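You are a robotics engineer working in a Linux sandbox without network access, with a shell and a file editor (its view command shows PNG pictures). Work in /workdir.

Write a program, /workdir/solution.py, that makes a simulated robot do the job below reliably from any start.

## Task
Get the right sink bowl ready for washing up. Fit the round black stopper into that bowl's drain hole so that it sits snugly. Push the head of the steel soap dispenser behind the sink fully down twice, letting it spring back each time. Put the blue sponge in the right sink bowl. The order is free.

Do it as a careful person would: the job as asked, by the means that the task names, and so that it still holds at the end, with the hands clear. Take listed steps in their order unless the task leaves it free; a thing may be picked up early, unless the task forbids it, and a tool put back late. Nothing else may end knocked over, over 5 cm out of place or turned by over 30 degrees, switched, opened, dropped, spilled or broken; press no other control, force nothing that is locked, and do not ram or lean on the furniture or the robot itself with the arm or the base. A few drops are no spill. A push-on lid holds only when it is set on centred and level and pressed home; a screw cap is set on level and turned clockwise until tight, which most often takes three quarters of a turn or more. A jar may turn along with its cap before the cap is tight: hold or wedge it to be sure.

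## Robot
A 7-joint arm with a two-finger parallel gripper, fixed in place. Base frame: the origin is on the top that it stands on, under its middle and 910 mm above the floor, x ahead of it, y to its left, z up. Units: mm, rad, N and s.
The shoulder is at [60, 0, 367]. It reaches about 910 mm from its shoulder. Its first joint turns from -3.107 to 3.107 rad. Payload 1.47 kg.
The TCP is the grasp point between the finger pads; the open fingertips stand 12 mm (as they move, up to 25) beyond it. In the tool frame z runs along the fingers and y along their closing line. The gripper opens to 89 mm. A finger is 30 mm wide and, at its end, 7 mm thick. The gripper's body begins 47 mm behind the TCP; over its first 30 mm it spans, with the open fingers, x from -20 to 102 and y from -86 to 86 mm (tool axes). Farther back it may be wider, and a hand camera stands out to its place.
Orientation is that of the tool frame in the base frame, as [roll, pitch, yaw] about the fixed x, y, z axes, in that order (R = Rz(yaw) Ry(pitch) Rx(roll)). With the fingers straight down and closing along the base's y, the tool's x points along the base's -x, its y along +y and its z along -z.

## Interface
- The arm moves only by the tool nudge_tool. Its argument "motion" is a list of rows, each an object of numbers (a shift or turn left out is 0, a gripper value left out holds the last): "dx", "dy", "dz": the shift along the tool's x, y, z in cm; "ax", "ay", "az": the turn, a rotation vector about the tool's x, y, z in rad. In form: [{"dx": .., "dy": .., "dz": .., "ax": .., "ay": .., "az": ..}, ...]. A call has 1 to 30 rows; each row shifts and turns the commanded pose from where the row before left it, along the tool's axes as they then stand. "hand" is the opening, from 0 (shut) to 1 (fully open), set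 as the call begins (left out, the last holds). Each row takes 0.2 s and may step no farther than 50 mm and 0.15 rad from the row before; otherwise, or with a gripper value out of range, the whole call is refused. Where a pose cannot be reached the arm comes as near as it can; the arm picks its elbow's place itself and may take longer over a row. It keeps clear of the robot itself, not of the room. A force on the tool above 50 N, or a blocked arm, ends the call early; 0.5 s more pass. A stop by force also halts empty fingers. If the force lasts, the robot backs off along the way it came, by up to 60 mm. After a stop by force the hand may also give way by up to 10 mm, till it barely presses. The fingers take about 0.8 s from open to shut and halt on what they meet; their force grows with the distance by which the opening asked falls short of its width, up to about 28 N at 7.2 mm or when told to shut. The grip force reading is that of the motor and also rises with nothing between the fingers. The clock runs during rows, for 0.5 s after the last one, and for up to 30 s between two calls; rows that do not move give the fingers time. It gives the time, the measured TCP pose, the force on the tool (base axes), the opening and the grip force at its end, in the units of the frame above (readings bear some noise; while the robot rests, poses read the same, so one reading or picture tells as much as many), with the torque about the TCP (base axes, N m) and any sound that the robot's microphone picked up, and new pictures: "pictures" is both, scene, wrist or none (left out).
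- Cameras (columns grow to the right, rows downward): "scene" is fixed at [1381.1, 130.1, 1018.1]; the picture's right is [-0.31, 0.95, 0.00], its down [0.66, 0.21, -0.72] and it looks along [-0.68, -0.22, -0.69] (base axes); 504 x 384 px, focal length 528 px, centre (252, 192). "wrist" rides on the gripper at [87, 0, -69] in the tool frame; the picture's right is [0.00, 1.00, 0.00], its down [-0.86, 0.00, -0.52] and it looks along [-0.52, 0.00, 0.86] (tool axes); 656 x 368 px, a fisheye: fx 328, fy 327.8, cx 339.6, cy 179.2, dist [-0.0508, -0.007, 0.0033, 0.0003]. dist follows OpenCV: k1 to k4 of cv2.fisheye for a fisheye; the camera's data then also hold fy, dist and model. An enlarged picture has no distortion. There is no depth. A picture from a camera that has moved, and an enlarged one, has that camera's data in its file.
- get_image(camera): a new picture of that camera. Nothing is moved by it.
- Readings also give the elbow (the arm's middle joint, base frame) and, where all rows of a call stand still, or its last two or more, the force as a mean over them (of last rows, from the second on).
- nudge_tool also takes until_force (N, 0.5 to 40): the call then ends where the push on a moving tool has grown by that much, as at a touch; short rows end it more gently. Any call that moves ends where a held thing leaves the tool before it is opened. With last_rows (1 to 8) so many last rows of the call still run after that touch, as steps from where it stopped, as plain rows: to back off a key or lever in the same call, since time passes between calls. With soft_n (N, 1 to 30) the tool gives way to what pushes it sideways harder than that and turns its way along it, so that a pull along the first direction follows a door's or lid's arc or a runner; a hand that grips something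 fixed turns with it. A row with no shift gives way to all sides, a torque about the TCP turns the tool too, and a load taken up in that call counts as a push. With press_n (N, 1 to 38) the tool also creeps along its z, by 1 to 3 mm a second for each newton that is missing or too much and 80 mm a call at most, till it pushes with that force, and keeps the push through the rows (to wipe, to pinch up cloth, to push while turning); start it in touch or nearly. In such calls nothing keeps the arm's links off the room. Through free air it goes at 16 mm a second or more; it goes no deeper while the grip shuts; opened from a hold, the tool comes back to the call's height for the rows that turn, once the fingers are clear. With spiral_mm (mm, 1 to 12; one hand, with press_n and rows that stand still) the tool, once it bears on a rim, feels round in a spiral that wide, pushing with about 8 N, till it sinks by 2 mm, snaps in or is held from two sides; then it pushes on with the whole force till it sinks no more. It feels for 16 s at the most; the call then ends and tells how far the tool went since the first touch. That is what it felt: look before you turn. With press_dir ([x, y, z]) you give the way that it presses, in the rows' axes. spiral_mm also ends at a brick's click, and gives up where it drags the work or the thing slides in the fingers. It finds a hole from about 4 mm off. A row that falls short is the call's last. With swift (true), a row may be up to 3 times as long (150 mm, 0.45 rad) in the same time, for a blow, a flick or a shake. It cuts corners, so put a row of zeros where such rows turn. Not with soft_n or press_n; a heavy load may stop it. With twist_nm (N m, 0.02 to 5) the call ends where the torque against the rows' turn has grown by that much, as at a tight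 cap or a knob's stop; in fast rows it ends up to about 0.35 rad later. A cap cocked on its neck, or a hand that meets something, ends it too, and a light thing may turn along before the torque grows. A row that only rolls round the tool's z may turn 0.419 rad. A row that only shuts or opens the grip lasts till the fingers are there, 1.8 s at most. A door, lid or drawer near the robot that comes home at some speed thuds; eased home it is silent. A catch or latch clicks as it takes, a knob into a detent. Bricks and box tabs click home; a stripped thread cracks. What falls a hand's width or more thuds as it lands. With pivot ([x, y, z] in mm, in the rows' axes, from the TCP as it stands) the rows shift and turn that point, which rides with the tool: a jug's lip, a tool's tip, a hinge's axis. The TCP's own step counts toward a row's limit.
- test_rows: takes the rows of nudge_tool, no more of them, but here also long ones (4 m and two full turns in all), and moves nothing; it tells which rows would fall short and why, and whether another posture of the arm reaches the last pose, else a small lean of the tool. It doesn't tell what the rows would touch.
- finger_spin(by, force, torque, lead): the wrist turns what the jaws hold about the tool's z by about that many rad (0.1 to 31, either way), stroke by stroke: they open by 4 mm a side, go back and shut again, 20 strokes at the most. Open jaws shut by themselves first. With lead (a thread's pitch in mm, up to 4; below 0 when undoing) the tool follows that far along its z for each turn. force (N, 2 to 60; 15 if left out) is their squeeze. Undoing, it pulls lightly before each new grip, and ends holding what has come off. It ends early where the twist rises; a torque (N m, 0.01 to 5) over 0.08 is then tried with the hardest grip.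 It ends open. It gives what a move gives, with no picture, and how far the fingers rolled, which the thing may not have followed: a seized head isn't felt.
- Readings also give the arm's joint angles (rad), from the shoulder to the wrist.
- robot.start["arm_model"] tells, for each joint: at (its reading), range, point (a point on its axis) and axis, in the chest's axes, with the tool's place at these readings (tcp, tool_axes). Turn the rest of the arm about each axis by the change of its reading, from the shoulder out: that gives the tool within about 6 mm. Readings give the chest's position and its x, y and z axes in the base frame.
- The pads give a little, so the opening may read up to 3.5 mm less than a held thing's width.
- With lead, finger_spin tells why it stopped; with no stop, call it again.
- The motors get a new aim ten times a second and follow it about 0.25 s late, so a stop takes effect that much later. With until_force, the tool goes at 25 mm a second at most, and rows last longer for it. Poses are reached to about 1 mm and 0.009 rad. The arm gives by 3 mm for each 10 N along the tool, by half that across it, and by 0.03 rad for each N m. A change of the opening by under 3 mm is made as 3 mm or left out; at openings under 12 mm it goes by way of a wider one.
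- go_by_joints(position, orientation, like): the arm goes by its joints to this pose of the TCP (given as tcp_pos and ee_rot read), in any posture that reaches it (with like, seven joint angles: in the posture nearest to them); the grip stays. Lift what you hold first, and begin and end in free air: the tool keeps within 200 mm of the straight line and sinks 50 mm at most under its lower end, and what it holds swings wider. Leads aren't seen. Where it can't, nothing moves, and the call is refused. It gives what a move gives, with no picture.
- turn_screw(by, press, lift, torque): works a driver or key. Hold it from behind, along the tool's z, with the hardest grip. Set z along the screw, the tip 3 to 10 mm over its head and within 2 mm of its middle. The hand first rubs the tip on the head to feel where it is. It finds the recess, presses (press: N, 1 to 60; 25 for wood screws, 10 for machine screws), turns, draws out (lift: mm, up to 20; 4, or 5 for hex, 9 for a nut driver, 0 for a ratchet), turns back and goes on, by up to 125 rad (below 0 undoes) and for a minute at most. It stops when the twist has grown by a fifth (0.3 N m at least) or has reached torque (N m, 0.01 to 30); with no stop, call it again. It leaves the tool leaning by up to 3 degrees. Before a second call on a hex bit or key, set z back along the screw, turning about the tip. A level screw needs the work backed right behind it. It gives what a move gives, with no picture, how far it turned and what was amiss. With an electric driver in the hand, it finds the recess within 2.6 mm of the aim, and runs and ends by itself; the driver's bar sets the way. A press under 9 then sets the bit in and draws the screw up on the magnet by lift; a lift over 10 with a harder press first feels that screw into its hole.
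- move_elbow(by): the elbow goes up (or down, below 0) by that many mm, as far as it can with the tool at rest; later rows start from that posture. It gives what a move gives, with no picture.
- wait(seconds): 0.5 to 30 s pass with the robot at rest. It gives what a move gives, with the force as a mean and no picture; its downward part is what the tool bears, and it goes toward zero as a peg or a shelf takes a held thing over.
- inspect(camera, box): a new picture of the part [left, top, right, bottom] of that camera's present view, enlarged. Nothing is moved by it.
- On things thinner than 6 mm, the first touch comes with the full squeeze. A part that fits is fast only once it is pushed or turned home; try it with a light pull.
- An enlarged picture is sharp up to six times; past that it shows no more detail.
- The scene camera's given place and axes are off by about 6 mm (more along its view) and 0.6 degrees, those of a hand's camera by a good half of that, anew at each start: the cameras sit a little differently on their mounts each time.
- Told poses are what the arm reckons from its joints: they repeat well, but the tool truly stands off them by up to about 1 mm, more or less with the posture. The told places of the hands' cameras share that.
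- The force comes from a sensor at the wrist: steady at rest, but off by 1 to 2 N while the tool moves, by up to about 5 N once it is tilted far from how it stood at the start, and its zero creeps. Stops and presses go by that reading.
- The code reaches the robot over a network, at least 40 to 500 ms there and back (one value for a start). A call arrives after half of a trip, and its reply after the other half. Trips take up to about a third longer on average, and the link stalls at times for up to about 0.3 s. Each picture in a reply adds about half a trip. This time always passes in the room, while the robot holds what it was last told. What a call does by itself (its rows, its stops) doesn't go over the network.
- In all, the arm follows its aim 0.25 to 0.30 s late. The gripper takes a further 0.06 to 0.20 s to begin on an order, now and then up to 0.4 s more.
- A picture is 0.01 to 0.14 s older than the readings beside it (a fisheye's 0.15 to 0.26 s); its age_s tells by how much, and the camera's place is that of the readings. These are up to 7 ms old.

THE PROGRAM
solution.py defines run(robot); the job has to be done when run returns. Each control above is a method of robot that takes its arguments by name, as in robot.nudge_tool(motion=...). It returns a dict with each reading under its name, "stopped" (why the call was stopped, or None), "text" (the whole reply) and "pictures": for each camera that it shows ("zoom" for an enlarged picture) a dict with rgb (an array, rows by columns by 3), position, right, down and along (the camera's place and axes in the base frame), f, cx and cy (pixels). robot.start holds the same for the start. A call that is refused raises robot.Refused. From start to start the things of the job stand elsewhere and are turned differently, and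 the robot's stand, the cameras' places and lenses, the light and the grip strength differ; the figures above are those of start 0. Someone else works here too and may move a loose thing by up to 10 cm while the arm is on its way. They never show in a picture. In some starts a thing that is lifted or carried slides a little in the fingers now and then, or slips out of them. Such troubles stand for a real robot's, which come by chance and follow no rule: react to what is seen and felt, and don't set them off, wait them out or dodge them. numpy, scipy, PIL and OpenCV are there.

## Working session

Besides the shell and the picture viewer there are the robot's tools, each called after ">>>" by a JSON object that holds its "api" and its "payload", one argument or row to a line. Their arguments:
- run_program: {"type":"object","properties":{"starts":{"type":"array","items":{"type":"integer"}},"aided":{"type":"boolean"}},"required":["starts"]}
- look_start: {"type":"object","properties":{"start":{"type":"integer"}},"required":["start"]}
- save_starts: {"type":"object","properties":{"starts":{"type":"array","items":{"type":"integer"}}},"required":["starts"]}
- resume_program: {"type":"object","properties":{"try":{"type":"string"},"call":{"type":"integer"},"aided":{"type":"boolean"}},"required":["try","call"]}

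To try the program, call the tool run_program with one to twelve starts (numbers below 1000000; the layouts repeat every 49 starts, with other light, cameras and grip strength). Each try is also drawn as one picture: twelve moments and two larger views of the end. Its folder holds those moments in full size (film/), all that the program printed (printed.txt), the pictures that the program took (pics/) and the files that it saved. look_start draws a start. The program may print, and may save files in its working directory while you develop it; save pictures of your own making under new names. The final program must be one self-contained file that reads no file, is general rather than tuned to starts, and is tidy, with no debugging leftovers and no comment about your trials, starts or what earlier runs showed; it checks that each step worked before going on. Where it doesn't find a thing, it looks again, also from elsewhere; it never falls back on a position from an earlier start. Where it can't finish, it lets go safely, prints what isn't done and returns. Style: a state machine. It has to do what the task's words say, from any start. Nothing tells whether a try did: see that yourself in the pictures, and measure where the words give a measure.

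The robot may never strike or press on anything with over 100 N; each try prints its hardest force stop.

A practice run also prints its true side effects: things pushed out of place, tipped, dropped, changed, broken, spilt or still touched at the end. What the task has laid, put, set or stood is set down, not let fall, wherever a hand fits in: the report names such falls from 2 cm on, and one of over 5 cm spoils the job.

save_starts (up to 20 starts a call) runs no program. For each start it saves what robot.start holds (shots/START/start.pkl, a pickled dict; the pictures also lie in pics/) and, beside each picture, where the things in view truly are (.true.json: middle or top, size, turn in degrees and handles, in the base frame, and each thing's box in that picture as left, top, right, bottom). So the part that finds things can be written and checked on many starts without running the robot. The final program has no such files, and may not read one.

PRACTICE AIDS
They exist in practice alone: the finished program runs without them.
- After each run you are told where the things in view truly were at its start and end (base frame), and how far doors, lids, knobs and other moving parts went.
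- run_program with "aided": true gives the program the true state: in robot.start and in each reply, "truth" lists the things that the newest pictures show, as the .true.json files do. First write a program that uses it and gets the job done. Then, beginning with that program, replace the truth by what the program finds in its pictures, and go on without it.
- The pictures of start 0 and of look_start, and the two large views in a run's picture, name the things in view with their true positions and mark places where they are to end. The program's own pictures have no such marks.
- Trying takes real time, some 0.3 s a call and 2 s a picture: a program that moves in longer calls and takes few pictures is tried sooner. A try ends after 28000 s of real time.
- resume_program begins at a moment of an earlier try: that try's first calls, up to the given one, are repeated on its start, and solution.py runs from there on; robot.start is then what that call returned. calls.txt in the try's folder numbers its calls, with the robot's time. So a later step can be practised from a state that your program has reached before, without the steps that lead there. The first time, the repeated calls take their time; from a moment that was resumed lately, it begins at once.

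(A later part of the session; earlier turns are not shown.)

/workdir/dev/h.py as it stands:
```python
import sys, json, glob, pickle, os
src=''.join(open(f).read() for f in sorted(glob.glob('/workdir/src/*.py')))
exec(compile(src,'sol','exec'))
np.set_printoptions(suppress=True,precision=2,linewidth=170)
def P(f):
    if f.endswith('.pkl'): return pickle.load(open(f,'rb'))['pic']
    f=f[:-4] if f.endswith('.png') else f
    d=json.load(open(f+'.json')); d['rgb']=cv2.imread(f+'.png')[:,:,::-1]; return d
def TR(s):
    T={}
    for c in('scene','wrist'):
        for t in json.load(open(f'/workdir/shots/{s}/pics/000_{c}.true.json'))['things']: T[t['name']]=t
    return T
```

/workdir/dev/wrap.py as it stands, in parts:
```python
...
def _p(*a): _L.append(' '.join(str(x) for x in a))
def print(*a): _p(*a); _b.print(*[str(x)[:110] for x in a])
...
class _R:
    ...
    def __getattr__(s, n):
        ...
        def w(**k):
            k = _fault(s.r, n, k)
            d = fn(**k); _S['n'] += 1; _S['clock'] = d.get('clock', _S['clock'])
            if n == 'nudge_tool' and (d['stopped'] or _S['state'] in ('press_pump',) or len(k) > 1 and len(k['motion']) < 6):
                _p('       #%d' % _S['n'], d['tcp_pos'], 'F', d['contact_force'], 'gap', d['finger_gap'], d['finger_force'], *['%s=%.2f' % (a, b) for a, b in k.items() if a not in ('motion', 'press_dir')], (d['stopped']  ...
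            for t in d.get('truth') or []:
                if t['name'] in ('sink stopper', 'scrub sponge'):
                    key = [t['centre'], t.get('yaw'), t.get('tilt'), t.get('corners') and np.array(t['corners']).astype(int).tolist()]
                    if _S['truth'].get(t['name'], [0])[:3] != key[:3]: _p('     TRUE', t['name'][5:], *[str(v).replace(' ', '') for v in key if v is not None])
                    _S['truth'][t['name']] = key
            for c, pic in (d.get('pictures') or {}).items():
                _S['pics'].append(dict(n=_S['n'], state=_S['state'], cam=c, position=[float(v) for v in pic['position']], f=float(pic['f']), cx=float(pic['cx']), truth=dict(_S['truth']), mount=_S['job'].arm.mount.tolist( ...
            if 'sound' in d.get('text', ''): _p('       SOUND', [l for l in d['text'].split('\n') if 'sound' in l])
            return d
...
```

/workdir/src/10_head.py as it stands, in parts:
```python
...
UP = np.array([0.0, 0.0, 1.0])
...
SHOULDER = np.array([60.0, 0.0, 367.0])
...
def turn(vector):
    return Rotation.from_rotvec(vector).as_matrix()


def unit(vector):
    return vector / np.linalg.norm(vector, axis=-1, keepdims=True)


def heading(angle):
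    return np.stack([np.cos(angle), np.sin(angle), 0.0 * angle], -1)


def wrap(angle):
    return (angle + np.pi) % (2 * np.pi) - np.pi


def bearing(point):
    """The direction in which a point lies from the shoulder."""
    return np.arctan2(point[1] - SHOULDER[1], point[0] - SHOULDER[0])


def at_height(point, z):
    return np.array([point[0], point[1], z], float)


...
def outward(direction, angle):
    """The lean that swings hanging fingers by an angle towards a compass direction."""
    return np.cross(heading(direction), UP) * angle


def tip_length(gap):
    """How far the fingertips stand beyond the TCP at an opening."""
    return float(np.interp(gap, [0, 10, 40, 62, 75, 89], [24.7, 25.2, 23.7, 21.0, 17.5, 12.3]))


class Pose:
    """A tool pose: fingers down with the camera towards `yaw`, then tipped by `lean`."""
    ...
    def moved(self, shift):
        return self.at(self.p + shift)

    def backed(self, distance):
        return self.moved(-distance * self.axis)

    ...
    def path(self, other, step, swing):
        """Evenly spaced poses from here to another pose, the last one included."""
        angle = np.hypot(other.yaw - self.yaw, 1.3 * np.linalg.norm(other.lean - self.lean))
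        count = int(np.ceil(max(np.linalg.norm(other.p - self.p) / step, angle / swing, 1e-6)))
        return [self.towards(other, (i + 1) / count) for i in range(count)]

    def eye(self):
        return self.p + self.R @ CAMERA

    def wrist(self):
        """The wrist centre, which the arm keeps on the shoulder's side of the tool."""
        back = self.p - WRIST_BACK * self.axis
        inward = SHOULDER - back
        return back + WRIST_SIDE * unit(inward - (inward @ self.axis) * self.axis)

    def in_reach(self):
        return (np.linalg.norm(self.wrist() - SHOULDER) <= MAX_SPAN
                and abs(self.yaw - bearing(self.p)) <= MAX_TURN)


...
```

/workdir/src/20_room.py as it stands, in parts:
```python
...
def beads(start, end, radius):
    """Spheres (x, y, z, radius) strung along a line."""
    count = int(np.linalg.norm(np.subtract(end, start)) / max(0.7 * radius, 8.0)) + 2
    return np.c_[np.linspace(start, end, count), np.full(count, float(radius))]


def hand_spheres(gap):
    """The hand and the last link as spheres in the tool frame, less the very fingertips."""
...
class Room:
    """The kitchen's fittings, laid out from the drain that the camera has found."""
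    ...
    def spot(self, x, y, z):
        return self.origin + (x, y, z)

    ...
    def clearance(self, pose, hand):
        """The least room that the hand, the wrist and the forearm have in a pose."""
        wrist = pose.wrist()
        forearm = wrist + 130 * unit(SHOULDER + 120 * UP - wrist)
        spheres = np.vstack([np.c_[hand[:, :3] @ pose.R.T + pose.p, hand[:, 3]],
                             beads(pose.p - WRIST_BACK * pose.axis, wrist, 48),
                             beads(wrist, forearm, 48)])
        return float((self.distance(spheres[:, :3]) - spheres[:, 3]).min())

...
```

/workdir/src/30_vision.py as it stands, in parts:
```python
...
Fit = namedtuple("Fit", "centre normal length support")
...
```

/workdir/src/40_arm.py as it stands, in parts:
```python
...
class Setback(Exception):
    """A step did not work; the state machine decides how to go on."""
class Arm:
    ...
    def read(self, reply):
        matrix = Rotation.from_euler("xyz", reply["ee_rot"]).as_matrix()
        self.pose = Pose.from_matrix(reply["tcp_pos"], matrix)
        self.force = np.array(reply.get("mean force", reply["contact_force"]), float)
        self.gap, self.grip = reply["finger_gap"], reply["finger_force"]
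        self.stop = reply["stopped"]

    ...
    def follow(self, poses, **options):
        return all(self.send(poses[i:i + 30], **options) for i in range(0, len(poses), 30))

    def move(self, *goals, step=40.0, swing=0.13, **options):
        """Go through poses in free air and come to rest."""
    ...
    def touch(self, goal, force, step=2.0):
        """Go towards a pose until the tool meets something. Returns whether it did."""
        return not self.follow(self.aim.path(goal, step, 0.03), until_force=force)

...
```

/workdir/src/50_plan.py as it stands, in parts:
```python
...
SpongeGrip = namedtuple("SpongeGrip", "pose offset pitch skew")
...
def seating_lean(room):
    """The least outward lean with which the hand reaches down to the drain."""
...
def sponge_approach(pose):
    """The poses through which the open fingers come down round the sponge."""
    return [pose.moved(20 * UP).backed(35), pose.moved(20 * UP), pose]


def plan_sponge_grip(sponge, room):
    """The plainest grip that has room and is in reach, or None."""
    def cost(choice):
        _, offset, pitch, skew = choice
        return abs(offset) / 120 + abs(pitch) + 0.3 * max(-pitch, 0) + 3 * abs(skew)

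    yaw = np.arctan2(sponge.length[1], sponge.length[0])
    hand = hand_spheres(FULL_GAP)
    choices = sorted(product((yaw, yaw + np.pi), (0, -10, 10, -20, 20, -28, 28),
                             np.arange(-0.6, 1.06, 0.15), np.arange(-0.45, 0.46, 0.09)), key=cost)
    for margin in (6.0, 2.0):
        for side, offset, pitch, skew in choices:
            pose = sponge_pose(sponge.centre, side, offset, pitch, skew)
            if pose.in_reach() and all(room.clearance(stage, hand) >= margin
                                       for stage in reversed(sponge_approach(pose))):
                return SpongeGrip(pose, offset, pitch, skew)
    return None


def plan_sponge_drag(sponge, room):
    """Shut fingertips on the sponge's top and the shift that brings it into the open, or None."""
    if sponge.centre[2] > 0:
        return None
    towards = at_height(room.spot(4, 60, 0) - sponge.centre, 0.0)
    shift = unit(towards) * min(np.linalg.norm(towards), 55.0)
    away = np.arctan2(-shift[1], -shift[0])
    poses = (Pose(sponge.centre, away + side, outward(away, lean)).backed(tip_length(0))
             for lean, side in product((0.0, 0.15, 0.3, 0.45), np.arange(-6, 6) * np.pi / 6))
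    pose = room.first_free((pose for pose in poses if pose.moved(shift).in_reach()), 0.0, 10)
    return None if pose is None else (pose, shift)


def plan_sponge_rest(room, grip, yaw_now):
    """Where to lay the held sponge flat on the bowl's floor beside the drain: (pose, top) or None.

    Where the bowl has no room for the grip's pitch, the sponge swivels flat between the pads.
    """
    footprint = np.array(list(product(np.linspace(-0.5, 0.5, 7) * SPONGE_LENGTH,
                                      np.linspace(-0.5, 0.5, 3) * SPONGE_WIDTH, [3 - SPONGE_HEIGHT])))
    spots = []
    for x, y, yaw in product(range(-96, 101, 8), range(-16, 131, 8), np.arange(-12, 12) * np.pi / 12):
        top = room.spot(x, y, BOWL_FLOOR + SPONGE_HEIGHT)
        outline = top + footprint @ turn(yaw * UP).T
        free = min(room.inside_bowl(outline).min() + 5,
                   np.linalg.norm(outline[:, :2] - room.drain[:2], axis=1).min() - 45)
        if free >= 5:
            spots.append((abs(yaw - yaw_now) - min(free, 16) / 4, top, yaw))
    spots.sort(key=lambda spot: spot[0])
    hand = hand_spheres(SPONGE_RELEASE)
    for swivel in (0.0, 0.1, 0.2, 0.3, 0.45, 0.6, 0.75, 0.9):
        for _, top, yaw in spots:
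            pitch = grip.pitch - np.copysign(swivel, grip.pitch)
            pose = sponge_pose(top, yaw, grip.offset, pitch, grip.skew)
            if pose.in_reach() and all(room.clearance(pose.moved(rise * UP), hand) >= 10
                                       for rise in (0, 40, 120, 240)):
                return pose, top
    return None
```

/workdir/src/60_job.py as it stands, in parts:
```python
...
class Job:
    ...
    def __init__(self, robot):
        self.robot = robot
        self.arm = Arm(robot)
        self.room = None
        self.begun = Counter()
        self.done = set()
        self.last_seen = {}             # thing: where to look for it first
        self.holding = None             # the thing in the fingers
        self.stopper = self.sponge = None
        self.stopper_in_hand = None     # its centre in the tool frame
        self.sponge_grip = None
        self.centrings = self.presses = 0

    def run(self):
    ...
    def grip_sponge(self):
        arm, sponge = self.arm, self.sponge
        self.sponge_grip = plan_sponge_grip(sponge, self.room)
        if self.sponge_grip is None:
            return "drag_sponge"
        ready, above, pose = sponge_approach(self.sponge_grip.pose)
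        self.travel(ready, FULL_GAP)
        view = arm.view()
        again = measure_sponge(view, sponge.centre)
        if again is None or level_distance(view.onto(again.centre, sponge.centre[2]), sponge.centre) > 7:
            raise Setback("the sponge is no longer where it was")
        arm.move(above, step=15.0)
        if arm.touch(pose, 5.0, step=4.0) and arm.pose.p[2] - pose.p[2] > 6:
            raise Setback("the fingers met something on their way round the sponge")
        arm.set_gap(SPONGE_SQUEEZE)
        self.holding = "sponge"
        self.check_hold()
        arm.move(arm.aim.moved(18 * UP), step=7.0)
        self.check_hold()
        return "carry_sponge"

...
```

```bash
cd /workdir; cat runs/014_start7/log.txt
```

```text
([716.1, -113.4, -143.3], [-0.1, 0.3, 0.0], [0.278, 1.613, -0.52, 1.159, 0.461, 0.218, 0.787], [347.1, 54.0, 309.0], None)
([717.8, -116.4, -150.2], [-0.1, 0.4, 0.0], [0.262, 1.644, -0.525, 1.117, 0.457, 0.227, 0.794], [346.3, 50.2, 301.0], None)
([718.7, -118.4, -156.4], [-0.1, 0.3, -0.2], [0.251, 1.67, -0.531, 1.079, 0.454, 0.236, 0.803], [344.9, 46.1, 292.9], None)
([721.7, -121.0, -160.1], [-0.3, 0.2, -0.1], [0.237, 1.695, -0.538, 1.037, 0.449, 0.251, 0.812], [343.9, 40.9, 286.1], 'stopped in row 2: the arm was blocked; the commanded pose is now the measured one')
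clock: 309.6
tcp_pos: [721.7, -121.0, -160.1]
ee_rot: [-3.14, -0.452, -0.885]
contact_force: [-0.3, 0.2, -0.1]
moment: [-0.03, -0.05, 0.01]
finger_gap: 88.8
finger_force: 0.1
joint angles: [0.237, 1.695, -0.538, 1.037, 0.449, 0.251, 0.812]
elbow: [343.9, 40.9, 286.1]
joints allow a turn about the tool's z of: [2.443, -4.712]
the wrist leant on something, up to 32 N
chest position: [0.1, 0.0, 366.8]
chest axes: [[1.0, 0.0, 0.0], [0.0, 1.0, 0.0], [0.0, 0.0, 1.0]]
stops so far: 2
stopped in row 2: the arm was blocked; the commanded pose is now the measured one
([725.4, -124.0, -162.5], [-0.3, 0.4, 0.1], [0.225, 1.719, -0.55, 0.993, 0.443, 0.267, 0.827], [342.0, 36.0, 278.9], 'stopped in row 2: the arm was blocked (hand on something outside); the commanded pose is now the measured one')
clock: 311.1
tcp_pos: [725.4, -124.0, -162.5]
ee_rot: [-3.138, -0.455, -0.89]
contact_force: [-0.3, 0.4, 0.1]
moment: [-0.06, -0.04, -0.01]
finger_gap: 88.8
finger_force: 0.1
joint angles: [0.225, 1.719, -0.55, 0.993, 0.443, 0.267, 0.827]
elbow: [342.0, 36.0, 278.9]
joints allow a turn about the tool's z of: [2.443, -4.712]
the wrist leant on something, up to 18 N
chest position: [0.1, 0.0, 366.8]
chest axes: [[1.0, 0.0, 0.0001], [0.0, 1.0, 0.0], [-0.0001, 0.0, 1.0]]
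stops so far: 3
stopped in row 2: the arm was blocked (hand on something outside); the commanded pose is now the measured one
([729.1, -127.8, -164.8], [-0.4, -0.3, 0.0], [0.215, 1.747, -0.569, 0.948, 0.438, 0.279, 0.852], [339.9, 31.9, 272.0], 'stopped in row 2: the arm was blocked; the commanded pose is now the measured one')
clock: 312.5
tcp_pos: [729.1, -127.8, -164.8]
ee_rot: [-3.136, -0.468, -0.895]
contact_force: [-0.4, -0.3, 0.0]
moment: [-0.02, -0.05, 0.02]
finger_gap: 88.8
finger_force: 0.0
joint angles: [0.215, 1.747, -0.569, 0.948, 0.438, 0.279, 0.852]
elbow: [339.9, 31.9, 272.0]
joints allow a turn about the tool's z of: [2.443, -4.712]
the wrist leant on something, up to 19 N
chest position: [0.1, 0.0, 366.8]
chest axes: [[1.0, 0.0, 0.0001], [0.0, 1.0, 0.0], [-0.0001, 0.0, 1.0]]
stops so far: 4
stopped in row 2: the arm was blocked; the commanded pose is now the measured one
([731.5, -127.5, -168.2], [-0.2, 0.3, -0.1], [0.197, 1.766, -0.567, 0.908, 0.433, 0.291, 0.852], [338.8, 27.0, 267.1], 'stopped in row 2: the arm was blocked; the commanded pose is now the measured one')
clock: 313.9
tcp_pos: [731.5, -127.5, -168.2]
ee_rot: [-3.131, -0.461, -0.894]
contact_force: [-0.2, 0.3, -0.1]
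moment: [-0.05, -0.03, -0.01]
finger_gap: 88.8
finger_force: 0.0
joint angles: [0.197, 1.766, -0.567, 0.908, 0.433, 0.291, 0.852]
elbow: [338.8, 27.0, 267.1]
joints allow a turn about the tool's z of: [2.443, -4.538]
the wrist leant on something, up to 43 N
chest position: [0.1, 0.0, 366.8]
chest axes: [[1.0, 0.0, 0.0001], [0.0, 1.0, 0.0], [-0.0001, 0.0, 1.0]]
stops so far: 5
stopped in row 2: the arm was blocked; the commanded pose is now the measured one
([732.1, -128.7, -172.4], [-0.2, 0.4, 0.0], [0.187, 1.791, -0.576, 0.867, 0.428, 0.309, 0.866], [336.9, 23.1, 259.9], 'stopped in row 2: the arm was blocked; the commanded pose is now the measured one')
clock: 315.3
tcp_pos: [732.1, -128.7, -172.4]
ee_rot: [-3.135, -0.459, -0.894]
contact_force: [-0.2, 0.4, 0.0]
moment: [-0.02, -0.03, 0.0]
finger_gap: 88.8
finger_force: 0.3
joint angles: [0.187, 1.791, -0.576, 0.867, 0.428, 0.309, 0.866]
elbow: [336.9, 23.1, 259.9]
joints allow a turn about the tool's z of: [2.443, -4.538]
the wrist leant on something, up to 25 N
chest position: [-0.0, 0.0, 366.8]
chest axes: [[1.0, 0.0, 0.0002], [0.0, 1.0, 0.0], [-0.0002, 0.0, 1.0]]
stops so far: 6
stopped in row 2: the arm was blocked; the commanded pose is now the measured one
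([731.7, -131.6, -179.5], [-0.1, 0.4, 0.0], [0.169, 1.829, -0.595, 0.808, 0.419, 0.335, 0.894], [333.0, 17.1, 249.9], 'stopped in row 2: the arm was blocked; the commanded pose is now the measured one')
clock: 316.7
tcp_pos: [731.7, -131.6, -179.5]
ee_rot: [-3.14, -0.459, -0.899]
contact_force: [-0.1, 0.4, 0.0]
moment: [-0.05, -0.03, -0.01]
finger_gap: 88.8
finger_force: 0.0
joint angles: [0.169, 1.829, -0.595, 0.808, 0.419, 0.335, 0.894]
elbow: [333.0, 17.1, 249.9]
joints allow a turn about the tool's z of: [2.269, -4.538]
the wrist leant on something, up to 37 N
chest position: [-0.0, 0.0, 366.8]
chest axes: [[1.0, 0.0, 0.0001], [0.0, 1.0, 0.0], [-0.0001, 0.0, 1.0]]
stops so far: 7
stopped in row 2: the arm was blocked; the commanded pose is now the measured one
([733.7, -131.8, -180.4], [0.1, 0.4, 0.0], [0.164, 1.84, -0.599, 0.792, 0.415, 0.328, 0.899], [332.0, 14.9, 248.1], 'stopped in row 2: the arm was blocked; the commanded pose is now the measured one')
clock: 318.1
tcp_pos: [733.7, -131.8, -180.4]
ee_rot: [-3.134, -0.468, -0.897]
contact_force: [0.1, 0.4, 0.0]
moment: [-0.05, -0.01, -0.03]
finger_gap: 88.8
finger_force: 0.1
joint angles: [0.164, 1.84, -0.599, 0.792, 0.415, 0.328, 0.899]
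elbow: [332.0, 14.9, 248.1]
joints allow a turn about the tool's z of: [2.443, -4.538]
the wrist leant on something, up to 31 N
chest position: [0.1, 0.0, 366.8]
chest axes: [[1.0, 0.0, 0.0001], [0.0, 1.0, 0.0], [-0.0001, 0.0, 1.0]]
stops so far: 8
stopped in row 2: the arm was blocked; the commanded pose is now the measured one
```

```bash
cd /workdir; cat > dev/fk.py <<'E'
import sys; sys.path.insert(0,'/workdir/dev')
from h import *
M=pickle.load(open('/workdir/shots/7/start.pkl','rb'))['arm_model']
def fk(q):
    R=np.eye(3); t=np.zeros(3); pts=[]; axs=[]
    for i in range(7):
        p=np.array(M['point'][i]); a=np.array(M['axis'][i])
        pts.append(R@p+t); axs.append(R@a)
        Ri=turn(a*(q[i]-M['at'][i])); t=R@(p-Ri@p)+t; R=R@Ri
    off=np.array([0,0,366.8])
    return np.array(pts)+off, np.array(axs), R@np.array(M['tcp'])+t+off, R@np.array(M['tool_axes']).T
if __name__=='__main__':
  room=Room([671,-202,-223.3]); room.pump=np.array([669,-426,94.])
  for q,p in (([0.251, 1.67, -0.531, 1.079, 0.454, 0.236, 0.803],[718.7, -118.4, -156.4]),([0.237, 1.695, -0.538, 1.037, 0.449, 0.251, 0.812],[721.7, -121.0, -160.1]),([0.164, 1.84, -0.599, 0.792, 0.415, 0.328, 0.899],[733.7, -131.8, -180.4])):
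    pts,axs,tcp,R=fk(q); print(pts[2:],axs[4:],tcp)
    pose=Pose(p,-0.89,[-0.35,-0.28,0]); print('model wrist',pose.wrist(), room.clearance(pose,hand_spheres(88.8)))
E
python3 dev/fk.py
```

```text
[[342.44  72.43 337.78]
 [344.69  45.53 292.68]
 [577.88 -33.39  42.3 ]
 [577.88 -33.39  42.3 ]
 [677.19 -68.25 -21.76]] [[ 0.49 -0.33 -0.8 ]
 [ 0.13  0.94 -0.31]
 [ 0.28 -0.34 -0.9 ]] [ 718.88 -118.8  -156.47]
model wrist [579.58 -52.6   50.73] 22.49907651433324
[[342.63  68.28 330.5 ]
 [343.51  40.78 285.72]
 [580.29 -36.68  38.27]
 [580.29 -36.68  38.27]
 [679.61 -70.97 -26.09]] [[ 0.51 -0.33 -0.8 ]
 [ 0.12  0.94 -0.32]
 [ 0.28 -0.34 -0.9 ]] [ 721.15 -121.54 -160.84]
model wrist [582.55 -55.01  46.95] 23.429090223750094
[[338.67  46.13 288.86]
 [332.11  15.   247.03]
 [589.79 -50.57  17.68]
 [589.79 -50.57  17.68]
 [690.26 -80.09 -47.25]] [[ 0.58 -0.31 -0.75]
 [ 0.05  0.94 -0.35]
 [ 0.29 -0.35 -0.89]] [ 733.16 -132.13 -181.01]
model wrist [594.47 -65.3   26.44] 22.991621630226504
```

```bash
cd /workdir; ls runs/014_start7 runs/014_start7/*/; python3 - <<'E'
import cv2,glob
f=sorted(glob.glob('runs/014_start7/pics/*scene.png'))[-1]
im=cv2.imread(f); print(f,im.shape)
cv2.imwrite('/tmp/a.png',cv2.resize(im[60:384,150:450],None,fx=3,fy=3,interpolation=cv2.INTER_CUBIC))
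E
```

```text
runs/014_start7:
calls.txt
film
film.png
log.txt
pics
printed.txt
solution.py

runs/014_start7/film/:
00_0s.png
01_18s.png
02_39s.png
03_59s.png
04_84s.png
05_101s.png
06_128s.png
07_156s.png
08_197s.png
09_231s.png
10_289s.png
11_319s.png

runs/014_start7/pics/:
191_wrist.json
191_wrist.png
201_scene.json
201_scene.png
runs/014_start7/pics/201_scene.png (384, 504, 3)
```

View /tmp/a.png

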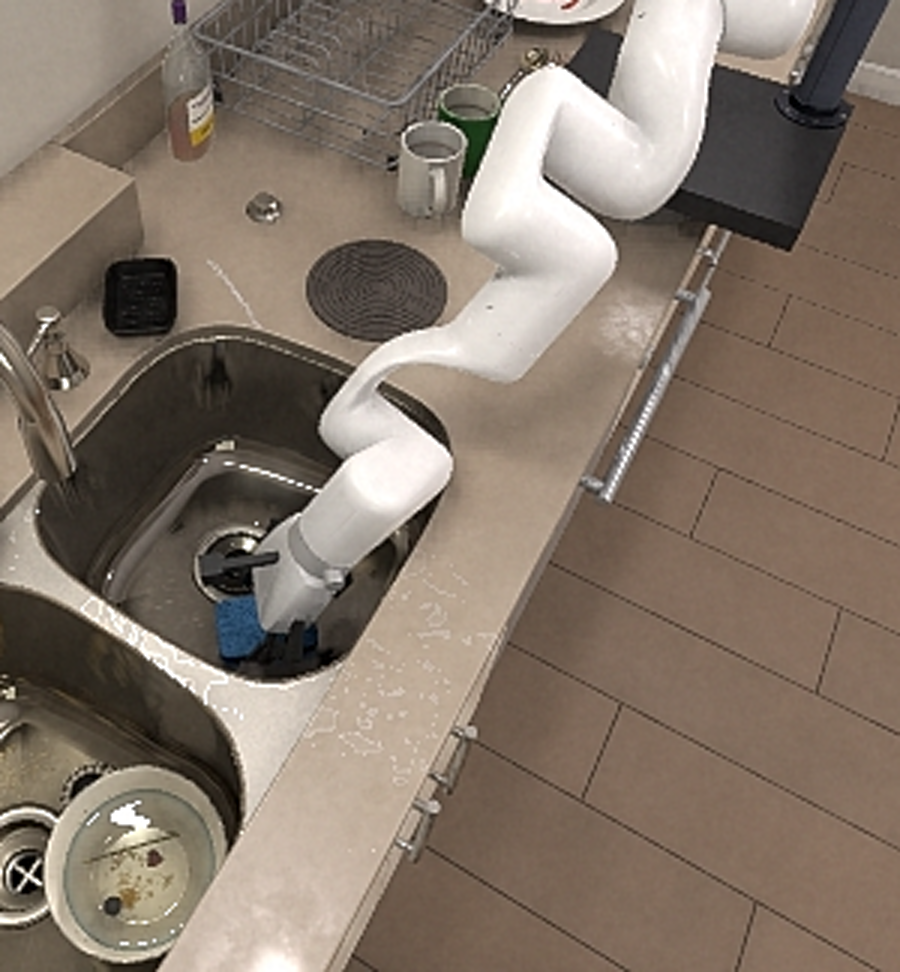

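```bash
cd /workdir; python3 - <<'E'
import re
p='src/20_room.py'; s=open(p).read()
s=s.replace("""        forearm = wrist + 130 * unit(SHOULDER + 120 * UP - wrist)
""","""        forearm = wrist + 130 * unit(SHOULDER + 120 * UP - wrist)
        hinge = 48 * unit(np.cross(pose.axis, SHOULDER - wrist))
""").replace("""                             beads(wrist, forearm, 48)])""","""                             beads(wrist - hinge, wrist + hinge, 45), beads(wrist, forearm, 48)])""")
open(p,'w').write(s)
E
cat > dev/t1.py <<'E'
import sys; sys.path.insert(0,'/workdir/dev')
from h import *
import time
for Dx in (521,571,621,671):
    room=Room([Dx,-202,-223.3]); room.pump=np.array([Dx-2,-426,94.])
    lean=seating_lean(room); f=bearing(room.drain)
    print(Dx,'lean',lean,[round(room.clearance(Pose(room.drain+15*UP,f+a,outward(f+a,lean)),hand_spheres(9)),1) for a in (0,1,-1)])
    sp=Fit(np.array([Dx+110,-392,20.]),UP,np.array([0,1.,0]),[1])
    t=time.time(); g=plan_sponge_grip(sp,room); print('  grip',g.offset,g.pitch,g.skew,g.pose.yaw, time.time()-t)
    t=time.time(); r=plan_sponge_rest(room,g,g.pose.yaw); print('  rest',r[0].p,r[0].yaw,r[0].lean,r[1],room.clearance(r[0],hand_spheres(82)),time.time()-t)
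    rng=np.random.default_rng(0); res=[]
    for i in range(14):
        c=room.spot(rng.uniform(-70,90),rng.uniform(-50,100),-204); a=rng.uniform(0,np.pi)
        sp=Fit(c,UP,heading(a),[1]); t=time.time(); g=plan_sponge_grip(sp,room)
        if g is None: res.append('drag' if plan_sponge_drag(sp,room) else 'NONE')
        else: res.append('%.2f/%.2f'%(g.pitch,g.skew))
        res[-1]+='(%.0fs)'%(time.time()-t)
    print('  ',res)
print(Room([671,-202,-223.3]).clearance(Pose([721.7, -121.0, -160.1],-0.89,[-0.35,-0.28,0]),hand_spheres(88.8)))
E
python3 dev/t1.py
```

```text
521 lean 0.0 [0.5, 0.5, 0.5]
  grip -28 0.4500000000000003 1.1102230246251565e-16 -1.570796326794898 0.08245110511779785
  rest [ 569.08 -141.57 -195.02] 1.0471975511965972 [ 0.39 -0.23  0.  ] [ 585. -114. -204.] 20.39221864262231 0.45554471015930176
   ['0.00/0.00(0s)', '0.00/0.00(0s)', '0.00/0.00(0s)', '0.30/0.00(0s)', '0.15/0.00(0s)', '0.00/0.00(0s)', '0.00/0.00(0s)', '0.00/0.00(0s)', '0.00/0.00(0s)', '0.00/0.00(0s)', '0.00/0.00(0s)', '0.00/0.00(0s)', '0.00/0.00(0s)', '0.00/0.00(0s)']
571 lean 0.0 [0.5, 0.5, 0.5]
  grip -28 0.4500000000000003 1.1102230246251565e-16 -1.5707963267948957 0.04752016067504883
  rest [ 619.08 -141.57 -195.02] 1.0471975511965974 [ 0.39 -0.23  0.  ] [ 635. -114. -204.] 20.39221864262231 0.45578455924987793
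   ['0.00/0.00(0s)', '0.00/0.00(0s)', '0.00/0.00(0s)', '0.30/0.00(0s)', '0.15/0.00(0s)', '0.00/0.00(0s)', '0.00/0.00(0s)', '0.00/0.00(0s)', '0.00/0.00(0s)', '0.00/0.00(0s)', '0.00/0.00(0s)', '0.00/0.00(0s)', '0.00/0.00(0s)', '0.00/0.00(0s)']
621 lean 0.0 [0.5, 0.5, 0.5]
  grip -28 0.6000000000000002 0.09000000000000014 -1.4807963267948965 0.09389090538024902
  rest [ 669.26 -142.01 -194.87] 1.1371975511965977 [ 0.45 -0.21  0.  ] [ 685. -114. -204.] 20.1359823516905 0.5875141620635986
   ['0.00/0.00(0s)', '0.00/0.00(0s)', '0.00/0.00(0s)', '0.30/0.00(0s)', '0.30/0.00(0s)', '0.00/0.00(0s)', '0.00/0.00(0s)', '0.00/0.00(0s)', '0.00/0.00(0s)', '0.30/0.09(0s)', '0.00/0.00(0s)', '0.00/0.00(0s)', '0.00/0.00(0s)', '0.00/0.00(0s)']
671 lean 0.14 [-0.5, -0.5, -0.5]
  grip -28 0.9000000000000002 0.45000000000000023 -1.1207963267948966 0.27778124809265137
  rest [ 704.54 -115.19 -195.86] 0.45000000000000007 [ 0.13 -0.27  0.  ] [ 735. -114. -204.] 10.607025833509084 1.1067016124725342
   ['0.15/0.00(0s)', '0.00/0.00(0s)', '0.30/0.27(0s)', '0.30/0.00(0s)', 'NONE(1s)', '0.00/0.00(0s)', '0.00/0.00(0s)', '0.00/0.00(0s)', '0.15/0.00(0s)', 'NONE(1s)', '0.30/-0.45(0s)', 'drag(1s)', '0.00/0.00(0s)', '0.00/0.00(0s)']
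-11.756279004693859
```

```bash
cd /workdir; python3 - <<'E'
p='src/50_plan.py'; s=open(p).read()
s=s.replace('''def plan_sponge_grip(sponge, room):
    """The plainest grip that has room and is in reach, or None."""
''','''def plan_sponge_grip(sponge, room, obstructed):
    """The plainest grip that has room, is in reach and is unlike the obstructed ones; or None."""
''')
s=s.replace('''            if pose.in_reach() and all(room.clearance(stage, hand) >= margin
                                       for stage in reversed(sponge_approach(pose))):
                return SpongeGrip(pose, offset, pitch, skew)''','''            if (pose.in_reach() and not any(pose.resembles(other) for other in obstructed)
                    and all(room.clearance(stage, hand) >= margin
                            for stage in reversed(sponge_approach(pose)))):
                return SpongeGrip(pose, offset, pitch, skew)''')
a=s.index('def plan_sponge_drag'); b=s.index('def plan_sponge_rest')
s=s[:a]+'''def plan_sponge_drag(sponge, room):
    """Shut fingertips on the sponge's top and the shift that brings it into the open, or None."""
    goal = room.spot(70, -190, 0) if sponge.centre[2] > 0 else room.spot(-10, 60, 0)
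    towards = at_height(goal - sponge.centre, 0.0)
    shift = unit(towards) * min(np.linalg.norm(towards), 55.0)
    directions = np.arctan2(-shift[1], -shift[0]), bearing(sponge.centre)
    poses = (Pose(sponge.centre + offset * sponge.length, yaw, outward(away, lean)).backed(tip_length(0))
             for lean, offset, away, yaw in product(np.arange(0.0, 0.8, 0.15), (0, -30, 30), directions,
                                                    np.arange(-6, 6) * np.pi / 6))
    hand = hand_spheres(0.0)
    return next(((pose, shift) for pose in poses
                 if all(stage.in_reach() and room.clearance(stage, hand) >= 10
                        for stage in (pose, pose.moved(shift)))), None)


'''+s[b:]
open(p,'w').write(s)
p='src/10_head.py'; s=open(p).read()
s=s.replace('''    def eye(self):''','''    def resembles(self, other):
        return np.linalg.norm(self.p - other.p) < 20 and np.abs(self.R - other.R).max() < 0.2

    def eye(self):''')
open(p,'w').write(s)
p='src/60_job.py'; s=open(p).read()
s=s.replace('''        self.sponge_grip = None
''','''        self.sponge_grip = None
        self.obstructed = []            # grips of the sponge on the way to which the arm was stopped
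''')
s=s.replace("plan_sponge_grip(sponge, self.room)","plan_sponge_grip(sponge, self.room, self.obstructed)")
s=s.replace('''        arm.move(above, step=15.0)
        if arm.touch(pose, 5.0, step=4.0) and arm.pose.p[2] - pose.p[2] > 6:
            raise Setback("the fingers met something on their way round the sponge")
''','''        if not arm.follow(arm.aim.path(above, 15.0, 0.1)) or arm.touch(pose, 5.0, step=4.0):
            if arm.pose.p[2] - pose.p[2] > 6:
                self.obstructed.append(pose)
                raise Setback("the arm met something on its way to the sponge")
''')
open(p,'w').write(s)
p='dev/wrap.py'; s=open(p).read()
s=s.replace("""            if 'sound' in d.get('text', '')""","""            if 'leant' in d.get('text', ''): _p('LEANT', [l for l in d['text'].split('\\n') if 'leant' in l], d['joint angles'], d['tcp_pos'])
            if 'sound' in d.get('text', '')""")
open(p,'w').write(s)
E
sed -i 's/plan_sponge_grip(sp,room)/plan_sponge_grip(sp,room,[])/g' dev/t1.py; python3 dev/t1.py | tail -2; ./build.sh wrap
```

```text
   ['0.15/0.00(0s)', '0.00/0.00(0s)', '0.30/0.27(0s)', '0.30/0.00(0s)', 'NONE(1s)', '0.00/0.00(0s)', '0.00/0.00(0s)', '0.00/0.00(0s)', '0.15/0.00(0s)', 'NONE(1s)', '0.30/-0.45(0s)', 'drag(1s)', '0.00/0.00(0s)', '0.00/0.00(0s)']
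-11.756279004693859
```

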